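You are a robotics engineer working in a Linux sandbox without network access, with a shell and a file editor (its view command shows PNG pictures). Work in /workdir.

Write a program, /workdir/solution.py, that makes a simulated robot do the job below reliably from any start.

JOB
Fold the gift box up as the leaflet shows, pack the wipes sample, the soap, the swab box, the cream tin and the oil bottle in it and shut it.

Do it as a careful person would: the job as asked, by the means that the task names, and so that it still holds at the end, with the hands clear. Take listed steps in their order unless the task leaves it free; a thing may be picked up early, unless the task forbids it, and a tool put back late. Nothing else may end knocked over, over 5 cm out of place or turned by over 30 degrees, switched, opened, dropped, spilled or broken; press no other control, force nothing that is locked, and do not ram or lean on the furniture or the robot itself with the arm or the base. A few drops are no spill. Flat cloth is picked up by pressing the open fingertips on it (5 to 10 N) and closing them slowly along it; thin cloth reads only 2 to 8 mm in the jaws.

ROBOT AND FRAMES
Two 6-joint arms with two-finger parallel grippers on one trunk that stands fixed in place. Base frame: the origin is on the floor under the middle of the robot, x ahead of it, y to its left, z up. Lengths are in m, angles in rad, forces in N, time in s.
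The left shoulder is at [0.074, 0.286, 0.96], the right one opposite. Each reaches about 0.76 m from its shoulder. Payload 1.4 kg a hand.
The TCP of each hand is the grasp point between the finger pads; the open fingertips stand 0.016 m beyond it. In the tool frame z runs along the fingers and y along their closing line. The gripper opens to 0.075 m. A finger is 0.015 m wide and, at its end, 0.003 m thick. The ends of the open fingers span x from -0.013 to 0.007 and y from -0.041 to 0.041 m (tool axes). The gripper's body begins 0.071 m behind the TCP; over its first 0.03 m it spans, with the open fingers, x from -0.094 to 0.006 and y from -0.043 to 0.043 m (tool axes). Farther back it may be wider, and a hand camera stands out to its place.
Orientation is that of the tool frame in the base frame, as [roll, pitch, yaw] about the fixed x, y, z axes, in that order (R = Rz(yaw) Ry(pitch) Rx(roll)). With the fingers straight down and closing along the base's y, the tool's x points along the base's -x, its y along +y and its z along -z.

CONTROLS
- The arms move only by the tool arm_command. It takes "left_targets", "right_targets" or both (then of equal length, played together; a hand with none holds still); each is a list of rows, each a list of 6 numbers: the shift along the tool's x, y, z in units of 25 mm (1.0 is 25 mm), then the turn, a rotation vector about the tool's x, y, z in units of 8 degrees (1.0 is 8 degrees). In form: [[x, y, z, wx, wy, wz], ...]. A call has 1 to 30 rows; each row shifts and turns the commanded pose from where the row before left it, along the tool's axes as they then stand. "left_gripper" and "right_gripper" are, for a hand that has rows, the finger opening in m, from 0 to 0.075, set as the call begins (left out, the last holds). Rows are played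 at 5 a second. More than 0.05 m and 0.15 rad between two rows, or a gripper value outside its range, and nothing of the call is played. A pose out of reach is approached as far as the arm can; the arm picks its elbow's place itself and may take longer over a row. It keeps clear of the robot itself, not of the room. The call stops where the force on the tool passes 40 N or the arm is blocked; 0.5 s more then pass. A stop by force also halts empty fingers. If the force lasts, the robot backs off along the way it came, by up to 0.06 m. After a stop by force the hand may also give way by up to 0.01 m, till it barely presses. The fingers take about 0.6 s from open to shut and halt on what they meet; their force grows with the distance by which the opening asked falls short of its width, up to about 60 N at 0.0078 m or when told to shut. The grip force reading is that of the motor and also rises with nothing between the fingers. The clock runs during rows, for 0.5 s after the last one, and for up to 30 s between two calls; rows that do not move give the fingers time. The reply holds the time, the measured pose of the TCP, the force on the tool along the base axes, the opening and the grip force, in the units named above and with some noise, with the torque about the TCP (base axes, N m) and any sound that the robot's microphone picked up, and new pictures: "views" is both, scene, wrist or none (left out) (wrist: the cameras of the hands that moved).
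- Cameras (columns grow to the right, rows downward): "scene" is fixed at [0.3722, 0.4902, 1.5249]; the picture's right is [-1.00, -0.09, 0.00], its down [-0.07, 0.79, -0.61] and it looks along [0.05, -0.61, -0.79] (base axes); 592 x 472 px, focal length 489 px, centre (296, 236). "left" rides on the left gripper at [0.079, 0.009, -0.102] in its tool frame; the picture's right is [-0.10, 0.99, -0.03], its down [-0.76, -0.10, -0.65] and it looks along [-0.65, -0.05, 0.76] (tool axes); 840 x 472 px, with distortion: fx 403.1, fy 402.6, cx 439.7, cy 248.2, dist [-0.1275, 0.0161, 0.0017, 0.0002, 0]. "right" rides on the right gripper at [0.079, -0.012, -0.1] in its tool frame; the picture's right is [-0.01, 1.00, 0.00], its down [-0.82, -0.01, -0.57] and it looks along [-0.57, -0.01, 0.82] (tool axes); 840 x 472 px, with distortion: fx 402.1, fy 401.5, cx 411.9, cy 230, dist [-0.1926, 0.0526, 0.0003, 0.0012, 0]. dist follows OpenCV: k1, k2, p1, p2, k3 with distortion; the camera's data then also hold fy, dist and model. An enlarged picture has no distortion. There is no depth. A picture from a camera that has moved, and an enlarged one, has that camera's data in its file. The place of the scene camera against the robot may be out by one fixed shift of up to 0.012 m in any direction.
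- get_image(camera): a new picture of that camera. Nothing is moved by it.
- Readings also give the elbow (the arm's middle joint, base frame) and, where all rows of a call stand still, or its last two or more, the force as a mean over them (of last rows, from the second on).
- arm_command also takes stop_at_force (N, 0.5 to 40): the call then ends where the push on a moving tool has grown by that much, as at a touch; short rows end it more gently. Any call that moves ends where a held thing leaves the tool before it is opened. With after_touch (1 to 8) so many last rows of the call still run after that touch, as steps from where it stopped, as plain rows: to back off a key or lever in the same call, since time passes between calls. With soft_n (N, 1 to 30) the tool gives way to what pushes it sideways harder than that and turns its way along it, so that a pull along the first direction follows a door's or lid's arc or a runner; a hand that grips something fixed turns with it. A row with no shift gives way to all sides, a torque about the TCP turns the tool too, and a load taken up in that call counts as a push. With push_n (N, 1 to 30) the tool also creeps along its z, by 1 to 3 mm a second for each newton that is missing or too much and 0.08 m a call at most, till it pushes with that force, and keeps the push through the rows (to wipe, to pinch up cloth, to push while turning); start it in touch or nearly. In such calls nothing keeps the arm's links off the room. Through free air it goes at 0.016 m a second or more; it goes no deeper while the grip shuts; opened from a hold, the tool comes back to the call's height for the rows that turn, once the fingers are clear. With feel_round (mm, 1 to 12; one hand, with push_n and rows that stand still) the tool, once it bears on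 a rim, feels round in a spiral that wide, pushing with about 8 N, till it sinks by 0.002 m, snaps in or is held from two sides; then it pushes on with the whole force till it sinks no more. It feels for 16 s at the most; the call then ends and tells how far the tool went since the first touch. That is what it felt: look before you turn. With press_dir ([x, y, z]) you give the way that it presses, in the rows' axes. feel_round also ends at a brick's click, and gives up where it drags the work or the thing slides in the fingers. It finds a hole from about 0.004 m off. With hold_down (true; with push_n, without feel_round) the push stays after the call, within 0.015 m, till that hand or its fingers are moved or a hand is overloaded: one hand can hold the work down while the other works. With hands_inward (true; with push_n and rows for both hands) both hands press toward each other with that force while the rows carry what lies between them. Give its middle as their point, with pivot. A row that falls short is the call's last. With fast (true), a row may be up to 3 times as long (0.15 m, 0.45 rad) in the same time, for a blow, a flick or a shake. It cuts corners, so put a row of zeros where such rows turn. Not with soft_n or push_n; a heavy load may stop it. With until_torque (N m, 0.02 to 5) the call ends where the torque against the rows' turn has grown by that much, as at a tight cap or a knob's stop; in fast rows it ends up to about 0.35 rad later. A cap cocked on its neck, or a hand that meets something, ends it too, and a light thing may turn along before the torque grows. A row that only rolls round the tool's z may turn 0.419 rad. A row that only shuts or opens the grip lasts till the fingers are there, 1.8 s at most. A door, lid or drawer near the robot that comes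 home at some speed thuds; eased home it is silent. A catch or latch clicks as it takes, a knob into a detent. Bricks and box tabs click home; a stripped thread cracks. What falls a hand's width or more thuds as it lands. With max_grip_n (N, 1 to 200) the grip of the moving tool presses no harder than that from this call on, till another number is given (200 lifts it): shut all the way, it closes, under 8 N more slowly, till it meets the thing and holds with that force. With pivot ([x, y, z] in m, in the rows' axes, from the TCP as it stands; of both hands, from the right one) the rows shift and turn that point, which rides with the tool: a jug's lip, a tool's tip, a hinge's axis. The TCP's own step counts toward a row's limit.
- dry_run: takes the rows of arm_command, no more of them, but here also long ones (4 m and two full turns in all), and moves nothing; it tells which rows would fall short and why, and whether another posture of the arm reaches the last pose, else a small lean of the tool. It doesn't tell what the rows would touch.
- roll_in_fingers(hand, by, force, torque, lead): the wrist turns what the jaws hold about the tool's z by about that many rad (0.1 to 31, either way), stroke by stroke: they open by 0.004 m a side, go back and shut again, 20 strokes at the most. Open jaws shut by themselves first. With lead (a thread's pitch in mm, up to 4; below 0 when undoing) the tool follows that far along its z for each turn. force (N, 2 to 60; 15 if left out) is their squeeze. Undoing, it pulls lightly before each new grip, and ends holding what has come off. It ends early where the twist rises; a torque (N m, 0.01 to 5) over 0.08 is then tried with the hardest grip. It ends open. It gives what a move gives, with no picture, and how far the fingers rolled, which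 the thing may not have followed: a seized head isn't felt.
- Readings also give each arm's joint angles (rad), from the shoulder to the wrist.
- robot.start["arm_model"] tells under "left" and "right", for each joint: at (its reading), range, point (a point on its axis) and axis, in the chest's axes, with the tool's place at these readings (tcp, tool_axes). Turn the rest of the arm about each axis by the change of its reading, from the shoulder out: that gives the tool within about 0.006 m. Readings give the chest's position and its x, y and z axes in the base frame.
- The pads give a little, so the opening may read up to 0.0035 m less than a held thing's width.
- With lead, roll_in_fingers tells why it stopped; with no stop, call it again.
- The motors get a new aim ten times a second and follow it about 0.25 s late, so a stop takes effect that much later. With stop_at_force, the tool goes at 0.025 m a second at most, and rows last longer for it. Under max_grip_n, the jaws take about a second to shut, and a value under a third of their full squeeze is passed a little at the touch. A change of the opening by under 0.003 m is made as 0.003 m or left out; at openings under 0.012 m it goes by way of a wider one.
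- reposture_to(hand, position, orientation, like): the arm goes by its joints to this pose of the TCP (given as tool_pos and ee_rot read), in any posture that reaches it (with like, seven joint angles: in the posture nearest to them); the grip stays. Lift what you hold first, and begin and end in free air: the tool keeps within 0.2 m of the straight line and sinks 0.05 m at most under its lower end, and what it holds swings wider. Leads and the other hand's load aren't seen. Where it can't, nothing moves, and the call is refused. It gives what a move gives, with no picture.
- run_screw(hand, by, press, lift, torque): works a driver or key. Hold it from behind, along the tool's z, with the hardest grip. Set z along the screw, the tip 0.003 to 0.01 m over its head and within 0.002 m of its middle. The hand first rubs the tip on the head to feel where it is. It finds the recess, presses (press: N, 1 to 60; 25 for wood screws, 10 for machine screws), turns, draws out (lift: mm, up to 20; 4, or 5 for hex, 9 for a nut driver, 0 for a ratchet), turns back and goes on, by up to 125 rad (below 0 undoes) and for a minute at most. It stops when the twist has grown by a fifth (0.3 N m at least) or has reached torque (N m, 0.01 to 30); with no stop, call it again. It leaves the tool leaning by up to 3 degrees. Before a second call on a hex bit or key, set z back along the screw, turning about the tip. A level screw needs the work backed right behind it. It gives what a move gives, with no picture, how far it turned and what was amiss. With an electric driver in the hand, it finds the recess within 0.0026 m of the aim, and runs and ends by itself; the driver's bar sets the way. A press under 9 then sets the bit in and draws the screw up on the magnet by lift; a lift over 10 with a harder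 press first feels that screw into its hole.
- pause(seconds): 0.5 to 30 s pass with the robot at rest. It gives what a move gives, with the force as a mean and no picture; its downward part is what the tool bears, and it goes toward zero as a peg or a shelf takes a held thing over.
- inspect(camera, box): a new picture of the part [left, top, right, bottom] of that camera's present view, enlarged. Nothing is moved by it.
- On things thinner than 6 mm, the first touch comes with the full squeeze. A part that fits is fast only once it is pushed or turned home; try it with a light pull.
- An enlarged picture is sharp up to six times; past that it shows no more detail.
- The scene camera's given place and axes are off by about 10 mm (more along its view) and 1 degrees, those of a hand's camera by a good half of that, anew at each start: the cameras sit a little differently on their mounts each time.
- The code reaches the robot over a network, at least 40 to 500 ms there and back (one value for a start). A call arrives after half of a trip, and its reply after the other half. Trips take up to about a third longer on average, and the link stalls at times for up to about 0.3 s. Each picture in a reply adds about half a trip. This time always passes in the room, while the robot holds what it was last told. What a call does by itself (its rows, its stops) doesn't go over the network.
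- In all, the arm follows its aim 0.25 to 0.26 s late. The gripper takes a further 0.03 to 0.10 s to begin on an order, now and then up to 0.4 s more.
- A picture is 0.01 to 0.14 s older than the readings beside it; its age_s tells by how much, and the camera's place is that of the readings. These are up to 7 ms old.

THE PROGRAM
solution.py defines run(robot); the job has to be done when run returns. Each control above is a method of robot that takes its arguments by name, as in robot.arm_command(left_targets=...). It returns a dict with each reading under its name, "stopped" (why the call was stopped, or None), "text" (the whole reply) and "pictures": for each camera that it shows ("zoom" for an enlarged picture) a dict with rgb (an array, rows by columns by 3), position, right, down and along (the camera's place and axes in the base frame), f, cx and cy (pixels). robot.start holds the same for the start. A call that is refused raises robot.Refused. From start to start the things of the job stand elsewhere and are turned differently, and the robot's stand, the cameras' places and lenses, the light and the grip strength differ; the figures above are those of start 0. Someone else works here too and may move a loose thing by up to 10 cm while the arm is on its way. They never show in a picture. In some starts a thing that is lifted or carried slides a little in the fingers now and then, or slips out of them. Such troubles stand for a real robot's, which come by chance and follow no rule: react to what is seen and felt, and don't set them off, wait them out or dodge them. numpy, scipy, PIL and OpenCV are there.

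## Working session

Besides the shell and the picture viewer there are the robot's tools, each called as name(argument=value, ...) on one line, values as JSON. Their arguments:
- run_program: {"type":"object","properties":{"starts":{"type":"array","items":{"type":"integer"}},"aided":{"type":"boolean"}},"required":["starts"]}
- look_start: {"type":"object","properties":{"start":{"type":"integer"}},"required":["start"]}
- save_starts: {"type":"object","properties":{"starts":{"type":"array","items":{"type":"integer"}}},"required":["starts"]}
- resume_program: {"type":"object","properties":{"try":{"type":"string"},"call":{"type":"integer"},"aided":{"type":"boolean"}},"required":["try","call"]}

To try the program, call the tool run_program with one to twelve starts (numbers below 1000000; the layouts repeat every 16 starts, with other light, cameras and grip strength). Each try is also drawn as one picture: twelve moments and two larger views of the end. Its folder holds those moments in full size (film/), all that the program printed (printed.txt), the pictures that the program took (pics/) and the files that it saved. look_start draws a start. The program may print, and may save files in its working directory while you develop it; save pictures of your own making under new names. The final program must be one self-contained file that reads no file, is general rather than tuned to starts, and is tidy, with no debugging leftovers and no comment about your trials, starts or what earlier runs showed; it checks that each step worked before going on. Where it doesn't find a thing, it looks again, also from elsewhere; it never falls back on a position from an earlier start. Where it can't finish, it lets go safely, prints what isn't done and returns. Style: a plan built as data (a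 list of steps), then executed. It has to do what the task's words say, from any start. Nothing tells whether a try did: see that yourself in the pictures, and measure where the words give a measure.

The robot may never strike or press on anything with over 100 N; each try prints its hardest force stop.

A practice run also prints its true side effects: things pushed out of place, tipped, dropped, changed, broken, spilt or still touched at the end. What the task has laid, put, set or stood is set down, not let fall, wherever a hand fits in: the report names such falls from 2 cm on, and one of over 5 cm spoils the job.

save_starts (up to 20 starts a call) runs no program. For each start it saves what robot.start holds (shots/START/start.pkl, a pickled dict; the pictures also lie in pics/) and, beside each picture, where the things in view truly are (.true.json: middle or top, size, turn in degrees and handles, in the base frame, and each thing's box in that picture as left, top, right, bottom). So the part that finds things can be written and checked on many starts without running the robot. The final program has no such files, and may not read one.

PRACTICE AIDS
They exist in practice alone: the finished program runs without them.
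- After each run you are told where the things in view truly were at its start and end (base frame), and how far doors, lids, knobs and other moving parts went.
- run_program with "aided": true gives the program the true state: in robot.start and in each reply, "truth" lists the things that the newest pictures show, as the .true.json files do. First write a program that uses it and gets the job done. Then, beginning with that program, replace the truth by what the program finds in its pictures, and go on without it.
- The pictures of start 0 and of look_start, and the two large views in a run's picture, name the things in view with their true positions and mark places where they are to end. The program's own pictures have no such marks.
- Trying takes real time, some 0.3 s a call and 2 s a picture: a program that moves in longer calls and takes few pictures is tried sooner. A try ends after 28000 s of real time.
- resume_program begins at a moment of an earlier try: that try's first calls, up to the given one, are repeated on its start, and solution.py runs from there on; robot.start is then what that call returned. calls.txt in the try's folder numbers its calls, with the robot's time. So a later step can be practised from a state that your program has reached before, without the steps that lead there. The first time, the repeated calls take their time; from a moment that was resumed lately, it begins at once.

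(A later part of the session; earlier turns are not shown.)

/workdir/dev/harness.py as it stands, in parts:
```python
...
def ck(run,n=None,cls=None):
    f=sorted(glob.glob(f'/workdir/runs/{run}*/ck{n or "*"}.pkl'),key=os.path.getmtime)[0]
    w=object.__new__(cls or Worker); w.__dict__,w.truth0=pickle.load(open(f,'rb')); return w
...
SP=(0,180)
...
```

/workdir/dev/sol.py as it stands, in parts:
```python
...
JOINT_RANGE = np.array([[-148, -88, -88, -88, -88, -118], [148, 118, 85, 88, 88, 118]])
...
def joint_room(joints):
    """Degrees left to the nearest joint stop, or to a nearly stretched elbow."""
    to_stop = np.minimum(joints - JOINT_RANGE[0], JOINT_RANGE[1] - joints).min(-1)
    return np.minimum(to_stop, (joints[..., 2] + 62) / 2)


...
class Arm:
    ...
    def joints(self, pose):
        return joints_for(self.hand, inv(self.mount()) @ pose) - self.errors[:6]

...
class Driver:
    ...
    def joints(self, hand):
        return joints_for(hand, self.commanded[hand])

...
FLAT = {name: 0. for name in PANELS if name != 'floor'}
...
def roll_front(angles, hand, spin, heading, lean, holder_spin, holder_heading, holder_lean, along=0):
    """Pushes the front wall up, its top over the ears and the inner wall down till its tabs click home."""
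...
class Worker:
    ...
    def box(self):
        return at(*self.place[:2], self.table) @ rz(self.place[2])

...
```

```bash
cd /workdir && cat > /tmp/m.py <<'E'
import sys; sys.path.insert(0,'/workdir/dev')
from harness import *
w=ck('041_start11',146,Aided); A={**FLAT,'front wall':23}
for p in ((380,100,0),(380,180,0),(350,180,-20),(350,250,-20)):
  w.place=np.array(p,float); print(p)
  for s in SP:
    ms=roll_front(A,'right',s,-90,35,0,90,38)
    print(s,[(int(joint_room(q).min()),int(np.minimum(q-JOINT_RANGE[0],JOINT_RANGE[1]-q).min(0).argmin()),int(q[:,2].min())) for m in ms for q in [w.arms[m.hand].joints(w.box@np.array([k.pose for k in m.keys]))]])
E
python /tmp/m.py
```

```text
(380, 100, 0)
0 [(41, 4, 20), (42, 4, 22), (-39, 5, 42), (-32, 5, 39), (-28, 5, 28), (-16, 5, 6), (-12, 5, -15), (-9, 5, -33), (-7, 5, -30), (-8, 5, -37), (41, 4, 20)]
180 [(41, 4, 20), (42, 4, 22), (40, 4, 18), (38, 4, 15), (33, 4, 5), (21, 3, -18), (6, 3, -49), (-14, 3, -90), (-12, 3, -86), (-18, 3, -94), (41, 4, 20)]
(380, 180, 0)
0 [(38, 3, 15), (40, 4, 19), (-24, 5, 35), (-19, 5, 28), (-16, 5, 13), (-8, 5, -16), (-6, 5, -57), (-20, 3, -102), (-17, 3, -97), (-26, 3, -106), (38, 3, 15)]
180 [(38, 3, 15), (40, 4, 19), (37, 4, 12), (34, 4, 6), (26, 4, -9), (5, 3, -50), (-25, 2, -112), (-55, 2, -143), (-50, 2, -138), (-59, 2, -147), (38, 3, 15)]
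(350, 180, -20)
0 [(26, 3, 2), (36, 3, 10), (15, 5, 57), (17, 5, 45), (17, 5, 25), (19, 5, -8), (4, 3, -52), (-22, 3, -103), (-19, 3, -98), (-28, 3, -108), (26, 3, 2)]
180 [(26, 3, 2), (36, 3, 10), (36, 2, 48), (42, 2, 37), (39, 5, 17), (22, 3, -17), (-10, 3, -82), (-29, 2, -117), (-26, 3, -112), (-35, 3, -122), (26, 3, 2)]
(350, 250, -20)
0 [(17, 3, -4), (32, 3, 6), (21, 5, 43), (22, 5, 29), (22, 5, 7), (10, 5, -40), (-30, 2, -118), (-70, 2, -158), (-64, 2, -152), (-75, 2, -163), (17, 3, -4)]
180 [(17, 3, -4), (32, 3, 6), (46, 5, 36), (42, 5, 23), (31, 5, 0), (4, 3, -52), (-41, 2, -129), (-81, 2, -169), (-76, 2, -164), (-86, 2, -174), (17, 3, -4)]
```

```bash
cd /workdir && ls && ls src dev && wc -l src/*.py dev/*.py
```

```text
dev
old
pics
runs
shots
solution.py
src
start0
dev:
__pycache__
a14.py
a14b.py
a14c.py
a14d.py
base.py
box.py
build
feas.py
fit.py
harness.py
mock.py
o
ops.py
showmap.py
sol.py
top.py
work.py

src:
a_geom.py
b_arm.py
c_box.py
d_view.py
e_room.py
f_ops.py
g_job.py
    93 src/a_geom.py
   159 src/b_arm.py
   102 src/c_box.py
   156 src/d_view.py
   129 src/e_room.py
   265 src/f_ops.py
   175 src/g_job.py
    19 dev/a14.py
    21 dev/a14b.py
    19 dev/a14c.py
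    23 dev/a14d.py
   110 dev/base.py
    29 dev/box.py
    33 dev/feas.py
    37 dev/fit.py
   121 dev/harness.py
    46 dev/mock.py
   130 dev/ops.py
    17 dev/showmap.py
  1091 dev/sol.py
    19 dev/top.py
    69 dev/work.py
  2863 total
```

```bash
cd /workdir && cat src/a_geom.py src/b_arm.py src/c_box.py
```

```text
"""Folds the gift box, packs the five gifts into it and shuts it.

Lengths are in mm, angles in degrees, forces in N and moments in N mm. Poses are 4 x 4 matrices;
most functions also take stacks of them.
"""
import heapq
from dataclasses import dataclass, field
from itertools import product

import cv2
import numpy as np
from scipy.optimize import least_squares
from scipy.spatial.transform import Rotation

HANDS = ('left', 'right')
OTHER = {'left': 'right', 'right': 'left'}


class Mishap(Exception):
    """A step went wrong, and may be tried again."""


# ---------------------------------------------------------------- poses

def at(x=0., y=0., z=0.):
    pose = np.tile(np.eye(4), np.broadcast(x, y, z).shape + (1, 1))
    pose[..., 0, 3], pose[..., 1, 3], pose[..., 2, 3] = x, y, z
    return pose


def cos(angle):
    return np.cos(np.radians(angle))


def sin(angle):
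    return np.sin(np.radians(angle))


def atan2(y, x):
    return np.degrees(np.arctan2(y, x))


def wrap(angle):
    return (angle + 180) % 360 - 180


def turn(axis, angle):
    i, j = (axis + 1) % 3, (axis + 2) % 3
    pose = np.tile(np.eye(4), np.shape(angle) + (1, 1))
    pose[..., i, i] = pose[..., j, j] = cos(angle)
    pose[..., j, i] = sin(angle)
    pose[..., i, j] = -pose[..., j, i]
    return pose


def rx(angle):
    return turn(0, angle)


def ry(angle):
    return turn(1, angle)


def rz(angle):
    return turn(2, angle)


def inv(pose):
    return np.linalg.inv(pose)


def norm(vectors):
    return np.linalg.norm(vectors, axis=-1)


def carry(pose, points):
    """The points (n x 3) as the pose places them."""
    return np.asarray(points, float) @ np.swapaxes(pose[..., :3, :3], -1, -2) + pose[..., None, :3, 3]


def from_vector(vector):
    """The pose given by a shift and a rotation vector."""
    pose = at(*vector[:3])
    pose[:3, :3] = cv2.Rodrigues(np.radians(vector[3:]))[0]
    return pose


def to_vector(pose):
    return np.concatenate([pose[..., :3, 3], Rotation.from_matrix(pose[..., :3, :3]).as_rotvec(degrees=True)], -1)


def blend(start, end, share):
    return start @ from_vector(to_vector(inv(start) @ end) * share)
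# ---------------------------------------------------------------- arms
# The hand's frame has its origin between the fingertips, z up the fingers, x along their closing
# line and y toward the camera.

TOOL_TO_HAND = at(z=16) @ rx(180) @ rz(-90)
WRIST_TO_HAND = at(166.3, 0, -44) @ ry(90) @ TOOL_TO_HAND
LINKS = [(at(), 2), (at(20), 1), (at(z=264), 1), (at(245, 0, 60), 1), (at(74), 2), (at(), 0)]
SHOULDER = {'left': at(60, 300, 960), 'right': at(60, -300, 960)}
JOINT_RANGE = np.array([[-148, -88, -88, -88, -88, -118], [148, 118, 85, 88, 88, 118]])
JOINT_STIFFNESS = np.radians([70e3, 70e3, 65e3, 12e3, 10.5e3, 10e3])
HAND_BALLS = np.array([[0, 0, 6], [0, -20, 41], [0, -44, 81], [0, -44, 116], [0, -44, 156], [0, 85, 124], [0, 40, 124]])
BALL_RADII = np.array([14, 27, 50, 47, 35, 20, 15, 40] + [40, 42, 42, 42] + [45, 45, 45, 55])
OF_HAND, OF_FOREARM, OF_UPPER_ARM = slice(0, 8), slice(8, 12), slice(12, 16)
TRUNK = np.array([160, 440, 852])


def arm_frames(hand, joints):
    """The frame after each joint, then that of the hand."""
    frames = [SHOULDER[hand]]
    for i, (link, axis) in enumerate(LINKS):
        frames.append(frames[-1] @ link @ turn(axis, joints[..., i]))
    return frames[1:] + [frames[-1] @ WRIST_TO_HAND]


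def hand_pose(hand, joints):
    return arm_frames(hand, joints)[-1]


def joints_for(hand, pose):
    """Inverse kinematics. For a pose out of reach the elbow is given past its stretched angle."""
    wrist = inv(SHOULDER[hand]) @ pose @ inv(WRIST_TO_HAND)
    swing = atan2(wrist[..., 1, 3], wrist[..., 0, 3])
    wrist = rz(-swing) @ wrist
    pitch = wrap(atan2(-wrist[..., 2, 0], wrist[..., 0, 0]) - 90) + 90
    yaw = np.degrees(np.arcsin(np.clip(wrist[..., 1, 0], -1, 1)))
    roll = atan2(-wrist[..., 1, 2], wrist[..., 1, 1])
    out, up = wrist[..., 0, 3] - 20 - 74 * cos(pitch), wrist[..., 2, 3] + 74 * sin(pitch)
    forearm = np.hypot(245, 60)
    stretch = (out ** 2 + up ** 2 - 264 ** 2 - forearm ** 2) / (2 * 264 * forearm)
    bend = np.degrees(np.arccos(np.clip(stretch, -1, 1))) - 100 * np.maximum(stretch - 1, 0)
    shoulder = atan2(out, up) - atan2(forearm * sin(bend), 264 + forearm * cos(bend))
    elbow = bend - atan2(245, 60)
    return np.stack([swing, shoulder, elbow, pitch - shoulder - elbow, yaw, roll], -1)


def joint_room(joints):
    """Degrees left to the nearest joint stop, or to a nearly stretched elbow."""
    to_stop = np.minimum(joints - JOINT_RANGE[0], JOINT_RANGE[1] - joints).min(-1)
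    return np.minimum(to_stop, (joints[..., 2] + 62) / 2)


def arm_balls(hand, joints):
    """Middles of the balls that enclose the hand, the forearm and the upper arm."""
    frames = arm_frames(hand, joints)
    forearm = carry(frames[2], [[245 * share, 0, 60 * min(1, 4 * share)] for share in (1, .75, .5, .25)])
    upper_arm = carry(frames[1], [[0, 0, z] for z in (264, 176, 88, 0)])
    return np.concatenate([carry(frames[-1], HAND_BALLS), frames[4][..., None, :3, 3], forearm, upper_arm], -2)


def arms_apart(balls, others, own=slice(None), theirs=slice(None)):
    gaps = norm(balls[..., own, None, :] - others[..., None, theirs, :]) - BALL_RADII[own, None] - BALL_RADII[theirs]
    return gaps.min((-1, -2))


def trunk_room(balls):
    """The least gap between the hand and the trunk, the mast behind the shoulders or its own arm."""
    hand = balls[..., OF_HAND, :]
    beyond = np.stack([hand[..., 0], np.abs(hand[..., 1]), hand[..., 2]], -1) - TRUNK
    to_trunk = norm(np.maximum(beyond, 0)) + np.minimum(beyond.max(-1), 0)
    gaps = np.minimum(to_trunk, hand[..., 0] - 10) - BALL_RADII[OF_HAND]
    return np.minimum(gaps.min(-1), arms_apart(balls, balls, OF_HAND, OF_UPPER_ARM))


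class Arm:
    """Tells how an arm truly stands for a reading, and what to command for a true pose."""

    ERROR_SPREAD = np.array([1, 1, 1, 3, 3, 1] + [6, 6, 6, .4, .4, .4] + [5, 5, 5, .7, .7, .7])

    def __init__(self, hand):
        self.hand = hand
        self.errors = np.zeros(18)

    def mount(self):
        return SHOULDER[self.hand] @ from_vector(self.errors[6:12]) @ inv(SHOULDER[self.hand])

    def true_pose(self, read):
        return self.mount() @ hand_pose(self.hand, joints_for(self.hand, read) + self.errors[:6])

    def true_camera(self, read, camera):
        return self.true_pose(read) @ inv(read) @ camera @ from_vector(self.errors[12:])

    def joints(self, pose):
        return joints_for(self.hand, inv(self.mount()) @ pose) - self.errors[:6]

    def command(self, pose, force=(0, 0, 0), moment=(0, 0, 0)):
        """The pose to command so that the soft arm comes to this pose, exerting this load."""
        joints = self.joints(pose)
        frames = arm_frames(self.hand, joints)
        torques = [frame[:3, axis] @ (moment + np.cross(frames[-1][:3, 3] - frame[:3, 3], force))
                   for frame, (_, axis) in zip(frames, LINKS)]
        return hand_pose(self.hand, np.clip(joints + torques / JOINT_STIFFNESS, *(JOINT_RANGE * .995)))


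def read_pose(reply, hand):
    tool = at(*np.multiply(reply[hand + '_tool_pos'], 1000))
    tool[:3, :3] = Rotation.from_euler('xyz', reply[hand + '_ee_rot']).as_matrix()
    return tool @ TOOL_TO_HAND


class Driver:
    """Sends paths to the robot and keeps track of what it was last told."""

    def __init__(self, robot):
        self.robot = robot
        self.reply = robot.start
        self.commanded = {hand: self.read(hand) for hand in HANDS}

    def read(self, hand):
        return read_pose(self.reply, hand)

    def opening(self, hand):
        return self.reply[hand + '_opening'] * 1000

    def joints(self, hand):
        return joints_for(hand, self.commanded[hand])

    def rows_through(self, hand, poses, stride=40, swing=8):
        """The path through the poses, cut into rows of at most that shift and turn."""
        rows, last = [], self.commanded[hand]
        for pose in poses:
            step = to_vector(inv(last) @ pose)
            count = int(max(norm(step[:3]) / stride, norm(step[3:]) / swing)) + 1
            rows += [blend(last, pose, (i + 1) / count) for i in range(count)]
            last = pose
        return rows

    def play(self, paths, openings=None, **options):
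        """Plays the rows of one hand or both; a shorter path waits at its end."""
        count = max(len(path) for path in paths.values())
        for first in range(0, count, 30):
            order = {hand + '_gripper': width / 1000 for hand, width in (openings or {}).items() if first == 0}
            reached = dict(self.commanded)
            for hand, path in paths.items():
                rows = [reached[hand]] + (path + path[-1:] * (count - len(path)))[first:first + 30]
                tools = np.array(rows) @ inv(TOOL_TO_HAND)
                order[hand + '_targets'] = (to_vector(inv(tools[:-1]) @ tools[1:]) / [25, 25, 25, 8, 8, 8]).tolist()
                reached[hand] = rows[-1]
            try:
                self.reply = self.robot.arm_command(**order, **options)
            except self.robot.Refused as refusal:
                raise Mishap(f'a move was refused ({refusal})') from None
            self.commanded = reached
            short = [f'{key}: {value}' for key, value in self.reply.items() if 'out of reach' in key]
            if self.reply['stopped'] or short:
                self.commanded.update({hand: self.read(hand) for hand in paths})
                raise Mishap(f"a move ended early ({self.reply['stopped'] or short[0]})")

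    def wait(self, seconds):
        self.reply = self.robot.pause(seconds=seconds)
# ---------------------------------------------------------------- the box
# The box's frame lies on the table under the middle of its floor, with x to the box's right and y
# toward the lid. A panel's outline is given as it lies in the flat blank.

HALF_BOARD = 1.5


@dataclass
class Panel:
    parent: str
    hinge: tuple
    heading: float
    outline: np.ndarray


def mirrored(half):
    return np.array(half + [(-x, y) for x, y in reversed(half)], float)


def make_panels():
    panels = {
        'floor': Panel(None, (0, 0), 0, mirrored([(121.5, -64), (121.5, 64)])),
        'front wall': Panel('floor', (0, -64), -90, mirrored([(123, -109.1), (123, -64)])),
        'wall top': Panel('front wall', (0, -109.1), -90, mirrored([(118.5, -115.9), (118.8, -109.1)])),
        'inner wall': Panel('wall top', (0, -115.9), -90, mirrored([(115.9, -157.6), (118.5, -115.9)])),
        'back wall': Panel('floor', (0, 64), 90, mirrored([(121.6, 64), (121.6, 109.2)])),
        'lid': Panel('back wall', (0, 109.2), 90, mirrored([(117.8, 109.2), (117.8, 227.2)])),
        'flap': Panel('lid', (0, 227.2), 90, mirrored([(112.4, 227.2), (100.7, 263.2)])),
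    }
    for side, sign in (('left', -1), ('right', 1)):
        for name, parent, (x, y), heading, outline in (
                ('side', 'floor', (121.5, 0), 90 - 90 * sign,
                 [(121.5, -60.7), (166.6, -60.7), (166.6, 60.7), (121.5, 60.7)]),
                ('front ear', side + ' side', (144.8, -60.7), -90,
                 [(124.9, -60.7), (124.9, -118.3), (154.7, -118.3), (164.7, -98.3), (164.7, -60.7)]),
                ('back ear', side + ' side', (144.8, 60.7), 90,
                 [(124.9, 60.7), (164.8, 60.7), (164.8, 92.4), (155.2, 112.3), (124.9, 112.3)]),
                ('wing', 'lid', (117, 181), 90 - 90 * sign,
                 [(117.8, 114.9), (124.9, 116.5), (132.1, 121.4), (142.7, 133.7), (154.1, 156), (154.1, 205.8),
                  (117.8, 220.2)])):
            panels[f'{side} {name}'] = Panel(parent, (sign * x, y), heading, (np.array(outline) * [sign, 1])[::sign])
    return panels


PANELS = make_panels()
FLAT = {name: 0. for name in PANELS if name != 'floor'}
BLANK = mirrored([
    (49.5, -157.6), (51.4, -160.4), (82.8, -160.4), (84.4, -157.6), (115.9, -157.6), (118.5, -118.3), (154.7, -118.3),
    (164.7, -98.3), (164.7, -60.7), (166.6, -60.7), (166.6, 60.7), (164.8, 60.7), (164.8, 92.4), (155.2, 112.3),
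    (118, 112.3), (117.8, 114.9), (124.9, 116.5), (132.1, 121.4), (142.7, 133.7), (154.1, 156), (154.1, 205.8),
    (117.8, 220.2), (117.8, 227.2), (112.4, 227.2), (100.7, 263.2)])
FLAT_CREASE = {name: at(*panel.hinge) @ rz(panel.heading) for name, panel in PANELS.items()}
FROM_CREASE = {name: inv(pose) for name, pose in FLAT_CREASE.items()}


def panel_frames(angles):
    """For each panel, the pose that takes its flat outline to the middle of the folded board."""
    frames = {'floor': at(z=HALF_BOARD)}
    for name in FLAT:
        frames[name] = frames[PANELS[name].parent] @ FLAT_CREASE[name] @ ry(-angles[name]) @ FROM_CREASE[name]
    return frames


def crease(name, angles=FLAT):
    """The frame on the middle of a panel's crease: x out along its parent, z to the inside.

    The panel folds by ry(-angle), and a hand leans outward by ry(lean).
    """
    return panel_frames(angles)[PANELS[name].parent] @ FLAT_CREASE[name]


def along_edges(outline, spacing, margin):
    """Points on an outline, and its outward normals there."""
    points, normals = [], []
    for start, end in zip(outline, np.roll(outline, -1, 0)):
        length = norm(end - start)
        if length > 2.5 * margin:
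            dx, dy = (end - start) / length
            for run in np.linspace(margin, length - margin, int(length / spacing) + 2):
                points.append([start[0] + dx * run, start[1] + dy * run, 0])
                normals.append([dy, -dx, 0])
    return np.array(points), np.array(normals)


def within(outline, points, margin=0):
    """Which of the points lie inside a convex outline."""
    edges = np.roll(outline, -1, 0) - outline
    normals = np.c_[edges[:, 1], -edges[:, 0]] / norm(edges)[:, None]
    return (points[..., :2] @ normals.T <= (outline * normals).sum(1) + margin).all(-1)


def spread_over(outline, spacing):
    grid = np.array(list(product(range(-170, 170, spacing), range(-160, 270, spacing), [0])))
    return np.r_[along_edges(outline, spacing, .1)[0], grid[within(outline, grid, -4)]]


PANEL_POINTS = {name: spread_over(panel.outline, 14) for name, panel in PANELS.items()}


def box_points(angles, names=PANELS):
    frames = panel_frames(angles)
    return np.concatenate([carry(frames[name], PANEL_POINTS[name]) for name in names])
```

```bash
cd /workdir && cat src/f_ops.py && cat solution.py
```

```text
# ---------------------------------------------------------------- knacks
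# A knack is a list of moves in the box's frame. `spin` (0 or 180) tells which way round the hand is.

@dataclass
class Key:
    """A pose of the hand and the load that it exerts; the force acts at `point`, else between the fingertips."""
    pose: np.ndarray
    force: tuple = (0, 0, 0)
    moment: tuple = (0, 0, 0)
    point: tuple = None

    def placed(self, frame):
        lever = np.zeros(3) if self.point is None else self.point - self.pose[:3, 3]
        return Key(frame @ self.pose, frame[:3, :3] @ self.force, frame[:3, :3] @ (self.moment + np.cross(lever, self.force)))


@dataclass
class Move:
    hand: str
    frame: np.ndarray
    keys: list
    opening: float = None
    squeeze: float = 200
    stride: float = 20
    swing: float = 5.7
    wait: float = 0
    holds: tuple = None
    arrive: bool = False

    def __post_init__(self):
        self.keys = [key.placed(self.frame) for key in self.keys]


def down(force):
    return 0, 0, -force


def inward(moment):
    """The moment that folds a panel, in the frame of its crease."""
    return 0, -moment, 0


def ramp(value, full):
    return float(np.clip(value / full, 0, 1))


def arrive(hand, frame, pose, opening):
    return Move(hand, frame, [Key(pose)], opening, arrive=True)


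def reach_in(hand, pose, opening):
    """Moves that bring the hand to a pose along its fingers, slowly at the end."""
    return [arrive(hand, pose, at(z=52), opening), Move(hand, pose, [Key(at(z=z)) for z in (38, 28, 20, 13, 7, 3, 0)])]


def along_crease(name, x, y):
    """Where along a panel's crease this point of the flat blank lies."""
    return carry(FROM_CREASE[name], [[x, y, 0]])[0, 1]


def breadth(name):
    return carry(FROM_CREASE[name], PANEL_POINTS[name])[:, 0].max()


def nip_ear(angles, ear, hand, spin):
    """Bends a flat ear up: one fingertip stands behind its crease, the other finger rolls its edge up."""
    behind, press, top = 11, 21, 34
    span = behind + breadth(ear)
    frame = crease(ear, angles) @ at(y=along_crease(ear, np.sign(PANELS[ear].hinge[0]) * (148 if 'back' in ear else 142), 0))
    stand = (-behind, 0, HALF_BOARD)

    def key(lean, opening, rise=0, force=0, moment=0):
        pose = at(z=rise) @ at(*stand) @ ry(lean) @ at(opening / 2 + 1) @ rz(spin)
        return Key(pose, (-.27 * force, 0, -force), inward(moment), stand)

    landing = ((13, 0), (6, 0), (2.5, 0), (0, 2), (0, 6), (0, 11), (0, 16), (0, press))
    return [
        arrive(hand, frame, key(3, span + 5, 35).pose, span + 5),
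        Move(hand, frame, [key(3.6, span + 5, *step) for step in landing]),
        Move(hand, frame, [key(3.6, span - 2, 0, press)] * 6, opening=0, squeeze=16),
        Move(hand, frame, [key(-lean, span - 2, 0, press, 120 * ramp(lean, 15)) for lean in (8, 16, 24, top)], swing=1.2, holds=(45, 72)),
        Move(hand, frame, [key(-top, span - 2, *step) for step in (*landing[::-1], (45, 0))], opening=75)]


def lever_side(angles, ear, hand, spin, top):
    """Starts a side wall's fold, holding its raised ear by the edges."""
    side = PANELS[ear].parent
    frame = crease(side) @ at(y=along_crease(side, 0, np.sign(PANELS[ear].hinge[1]) * (35 + breadth(ear))))

    def key(angle, load=0, out=0):
        return Key(at(z=5 * load) @ ry(-angle) @ at(23.3, 0, 2.5 + out) @ rz(spin), down(.5 * load), inward(220 * load))

    rest = .4 * top
    return [
        *reach_in(hand, frame @ key(0, 0, -1.5).pose, 56),
        Move(hand, frame, [key(0)] * 5, opening=0, squeeze=22, holds=(33, 44)),
        Move(hand, frame, [key(angle, ramp(angle + 4, 20)) for angle in np.linspace(0, top, 13)], swing=3, wait=4),
        Move(hand, frame, [key(top + (rest - top) * ease, 1 - ease) for ease in np.linspace(.2, 1, 5)]),
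        Move(hand, frame, [key(rest)] * 3 + [key(rest, 0, 50)], opening=54)]


def clamp_over(angles, name, hand, spin, goal, moment, wait, lean, tilt, along=0):
    """Straddles a half-raised panel, shuts the fingers on its faces and leans it inward."""
    frame, start, grip = crease(name, angles) @ at(y=along), angles[name], 12
    lean = min(lean, 90 - start)
    outer = breadth(name) * cos(lean + start) + 9
    depth = max(grip, (outer + 3) * sin(lean) / cos(lean) + abs(tilt) / 9)
    inner = depth * cos(lean + start) / sin(lean + start) - 11
    astride = ry(lean) @ at((outer + inner) / 2, 0, depth) @ rz(spin) @ rx(-tilt)

    def key(angle, load, out=0):
        return Key(ry(-angle) @ at(grip + out) @ ry(90) @ rz(spin) @ rx(-tilt), down(3 * load), inward(moment * load))

    shut = key(90 - lean, ramp(90 - lean - start, 20))
    return [
        *reach_in(hand, frame @ astride, outer - inner),
        Move(hand, frame, [shut] * 4, opening=0, squeeze=40, stride=3, holds=(.8, 9)),
        Move(hand, frame, [key(angle, ramp(angle - start, 20)) for angle in np.linspace(90 - lean, goal, 12)], wait=wait),
        Move(hand, frame, [key(goal - 30 * ease, 1 - ease) for ease in (.25, .5, .75, 1)]),
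        Move(hand, frame, [key(goal - 30, 0)] * 2 + [key(goal - 30, 0, 55)], opening=25)]


def leaning(heading, lean, spin):
    """The hand's turn when it leans toward this heading."""
    return rz(heading) @ ry(lean) @ rz(spin)


def hold_down(hand, x, y, stance, press=15):
    """Moves that press the card on the table with shut fingers, and moves that end this."""
    frame = at(x, y, 2 * HALF_BOARD)
    keys = [Key(at(z=rise) @ stance, down(force)) for rise, force in
            ((17, 0), (7, 0), (2, 0), (0, 3), (0, 8), (0, (8 + press) / 2), (0, press))]
    above = stance @ at(z=75)
    return [arrive(hand, frame, above, 0), Move(hand, frame, keys)], [Move(hand, frame, keys[-3::-2] + [Key(above)])]


def ear_grip(angles, ear, spin, angle, spare):
    """The pose, in the frame of its crease, of a hand that holds an ear from above, `spare` farther out than need be."""
    upright = rx(-90 * np.sign(crease(ear, angles)[2, 1])) @ rz(90 + spin)
    reach, depth = (24, 7) if upright[0, 1] < 0 else (35, 4)
    return ry(-angle) @ at(reach + spare) @ upright @ at(z=spare / 2 - depth)


def twist_ear(angles, ear, hand, spin, goal=158, wait=16, press=0):
    """Takes the ear of a standing side by its faces, from above, and turns it inward."""
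    frame, start = crease(ear, angles), angles[ear]

    def key(angle, load=0, rise=0):
        pose = ear_grip(angles, ear, spin, angle, 10) @ at(z=rise)
        return Key(pose, -frame[2, :3] * press * load, inward(130 * load), (0, 0, 0))

    back = max(start, .62 * goal)
    return [
        *reach_in(hand, frame @ key(start).pose, 26),
        Move(hand, frame, [key(start)] * 3, opening=0, squeeze=40, holds=(.8, 6)),
        Move(hand, frame, [key(angle, ramp(angle - start, 20)) for angle in np.linspace(start, goal, 20)], swing=8.3, wait=wait),
        Move(hand, frame, [key(goal + (back - goal) * ease, 1 - ease) for ease in np.linspace(.125, 1, 8)], swing=8.3),
        Move(hand, frame, [key(back)] * 2 + [key(back, 0, 55)], opening=22)]


def tip_box(angles, ear, hand, spin, top, wait=4):
    """Starts the fold of the front or back wall: holding an ear, it tips the box over that wall's crease."""
    hinge = crease('front wall' if 'front' in ear else 'back wall')
    grip = inv(hinge) @ crease(ear, angles) @ ear_grip(angles, ear, spin, angles[ear], 0)
    square = {**angles, PANELS[ear].parent: 85}
    held = inv(hinge) @ crease(ear, square) @ ear_grip(square, ear, spin, 90, 0)

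    def key(angle, load):
        return Key(ry(angle) @ held, down(9 * load), inward(-400 * load), (0, held[1, 3], 0))

    return [
        *reach_in(hand, hinge @ grip, 26),
        Move(hand, hinge, [Key(grip)] * 2 + [Key(held)], opening=0, holds=(.8, 6)),
        Move(hand, hinge, [key(angle, ramp(angle + 4, 20)) for angle in np.linspace(0, top, 13)], swing=4, wait=wait),
        Move(hand, hinge, [key(top * (1 - ease), max(0, 1 - 2 * ease)) for ease in np.linspace(.1, 1, 10)], swing=4),
        Move(hand, hinge, [Key(held)] * 2 + [Key(held @ at(z=55))], opening=22)]


SHUT_FINGERS = np.array([(side * np.interp(z, FINGER_HEIGHTS, FINGER_THICKNESS), 6 - share * finger_width(z), z)
                         for z in range(0, 70, 2) for side in (-1, 1) for share in np.linspace(0, 1, 7)])


def push_on(angles, name, reach, along, stance, moment):
    """The key at which the shut fingers fold a panel by its outer face, their tips that far from its crease."""
    face = crease(name, angles) @ ry(-angles[name])
    cloud = SHUT_FINGERS @ (face[:3, :3].T @ stance[:3, :3]).T + [reach, along, 0]
    cloud = cloud[within(PANELS[name].outline, carry(FLAT_CREASE[name], cloud))]
    touch = cloud[cloud[:, 2].argmax()]
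    tip, point = carry(face, [[reach, along, -HALF_BOARD - touch[2]], [*touch[:2], -HALF_BOARD]])
    return Key(at(*tip) @ stance, face[:3, 2] * moment / touch[0], point=point)


def eased(key, share):
    return Key(key.pose, np.multiply(key.force, share), np.multiply(key.moment, share), key.point)


def roll_front(angles, hand, spin, heading, lean, holder_spin, holder_heading, holder_lean, along=0):
    """Pushes the front wall up, its top over the ears and the inner wall down till its tabs click home."""
    def key(total, moment):
        folded = {'front wall': min(total, 91), 'wall top': np.clip((total - 91) * .6, 0, 90)}
        folded['inner wall'] = total - sum(folded.values())
        stance = blend(leaning(heading, lean, spin), leaning(heading, -14, spin), ramp(total - 90, 170))
        return push_on({**angles, **folded}, 'inner wall', 27, along, stance, moment)

    start = sum(angles[name] for name in ('front wall', 'wall top', 'inner wall'))
    first, last = key(start, 0), key(274, 480)
    entry = at(y=-24) @ first.pose
    rise = [key(total + 8 * ramp(total - start, 25), 125 * ramp(total - start, 25)) for total in np.arange(start, 85, 7)]
    over = [key(total, 125 + 225 * ramp(total - 95, 30)) for total in np.arange(100, 271, 10)]
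    hold, let_go = hold_down(OTHER[hand], along, 24, leaning(holder_heading, holder_lean, holder_spin), 18)
    return [
        *hold,
        arrive(hand, at(), entry @ at(z=55), 0),
        Move(hand, at(), [Key(entry), first]),
        Move(hand, at(), rise),
        Move(hand, at(), over[:6]), Move(hand, at(), over[6:12]), Move(hand, at(), over[12:]),
        Move(hand, at(), [last, last], wait=3),
        Move(hand, at(), [eased(last, .5), eased(last, 0), Key(at(y=8) @ last.pose), Key(at(0, 8, 40) @ last.pose), Key(at(0, -20, 70) @ last.pose)]),
        *let_go]


def push_over(angles, name, goal, moment, hand, spin, heading, holder_spin, holder_heading, holder_lean, wait=20):
    """Folds a wing or the flap right over while the other hand presses the lid on the table."""
    flat = {**angles, 'back wall': 0, 'lid': 0}
    x = np.sign(PANELS[name].hinge[0])
    along = along_crease(name, -20, 192)
    stance = leaning(heading, 45, spin)
    keys = [push_on({**flat, name: angle}, name, 25, along, stance, moment) for angle in np.linspace(10, goal, 24)]
    keys = [key for key in keys if key.pose[2, 3] > 3]
    first, last = eased(keys[0], 0), keys[-1]
    entry = at(*rz(heading)[:3, 0] * 55) @ first.pose
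    hold, let_go = hold_down(OTHER[hand], 20 - 20 * abs(x), 172 - 22 * abs(x), leaning(holder_heading, holder_lean, holder_spin), 20 - 4 * abs(x))
    back = [push_on({**flat, name: goal - 60 * ease}, name, 25, along, stance, moment * (1 - ease)) for ease in (.2, .4, .6, .8, 1)]
    return [
        arrive(hand, at(), at(z=60) @ entry, 0),
        Move(hand, at(), [Key(at(z=6) @ entry), Key(at(z=2) @ first.pose)]),
        *hold,
        Move(hand, at(), keys[:7]), Move(hand, at(), keys[7:14]), Move(hand, at(), keys[14:], wait=wait),
        Move(hand, at(), back + [Key(at(*crease(name)[:2, 0] * 12, 0) @ back[-1].pose), Key(at(z=100) @ entry)]),
        *let_go]


def slide_box(angles, wall, hand, spin, along, way):
    """Takes a standing wall from above and slides the box through the poses of the way."""
    frame, angle = crease(wall) @ at(y=along), max(angles[wall], 88)
    grip = frame @ ry(-angle) @ at(20, 0, 3.4 * (wall == 'front wall')) @ ry(90) @ rz(spin)
    return [
        *reach_in(hand, grip, 34),
        Move(hand, grip, [Key(at())] * 3, opening=0, squeeze=25, holds=(.8, 14)),
        Move(hand, at(), [Key(pose @ grip) for pose in [*way, way[-1]]], stride=16, swing=4),
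        Move(hand, way[-1] @ grip, [Key(at())] * 2 + [Key(at(z=55))], opening=34)]


def take(hand, frame, opening, width, height=90):
    return [
        *reach_in(hand, frame @ at(z=4), opening),
        Move(hand, frame, [Key(at(z=4))] * 5, opening=0, squeeze=8, holds=(width - 8, width + 5)),
        Move(hand, frame, [Key(at(z=height))], holds=(width - 8, width + 5))]


def put(hand, frame, opening, width, height=90):
    return [
        Move(hand, frame, [Key(at(z=height))], stride=35, swing=8, holds=(width - 8, width + 5)),
        Move(hand, frame, [Key(at(z=14)), Key(at(z=6)), Key(at(z=4), down(1))]),
        Move(hand, frame, [Key(at(z=4))] * 2 + [Key(at(z=75))], opening=opening)]
import sys; sys.path.insert(0,'/workdir/dev')
from harness import *
def run(robot):
    w=resume(robot,'041_start11',146)
    for e in ('left back ear','left front ear'):
        auto(w,lambda h,s:twist_ear(w.angles,e,h,s,press=3),HANDS,SP,names=(e,'left side')); fake(w,**{SH[e]:93})
    F=('front wall','wall top','inner wall')
    auto(w,lambda e,h,s:tip_box(w.angles,e+' front ear',h,s,48),HANDS,HANDS,SP,names=F,shots=(3,)); fake(w,fw=23)
    auto(w,lambda *o:roll_front(w.angles,*o),['right'],SP,(-90,),(35,),(0,90,180,270),(50,90,130),(38,),names=F,shots=(4,6,8))
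```

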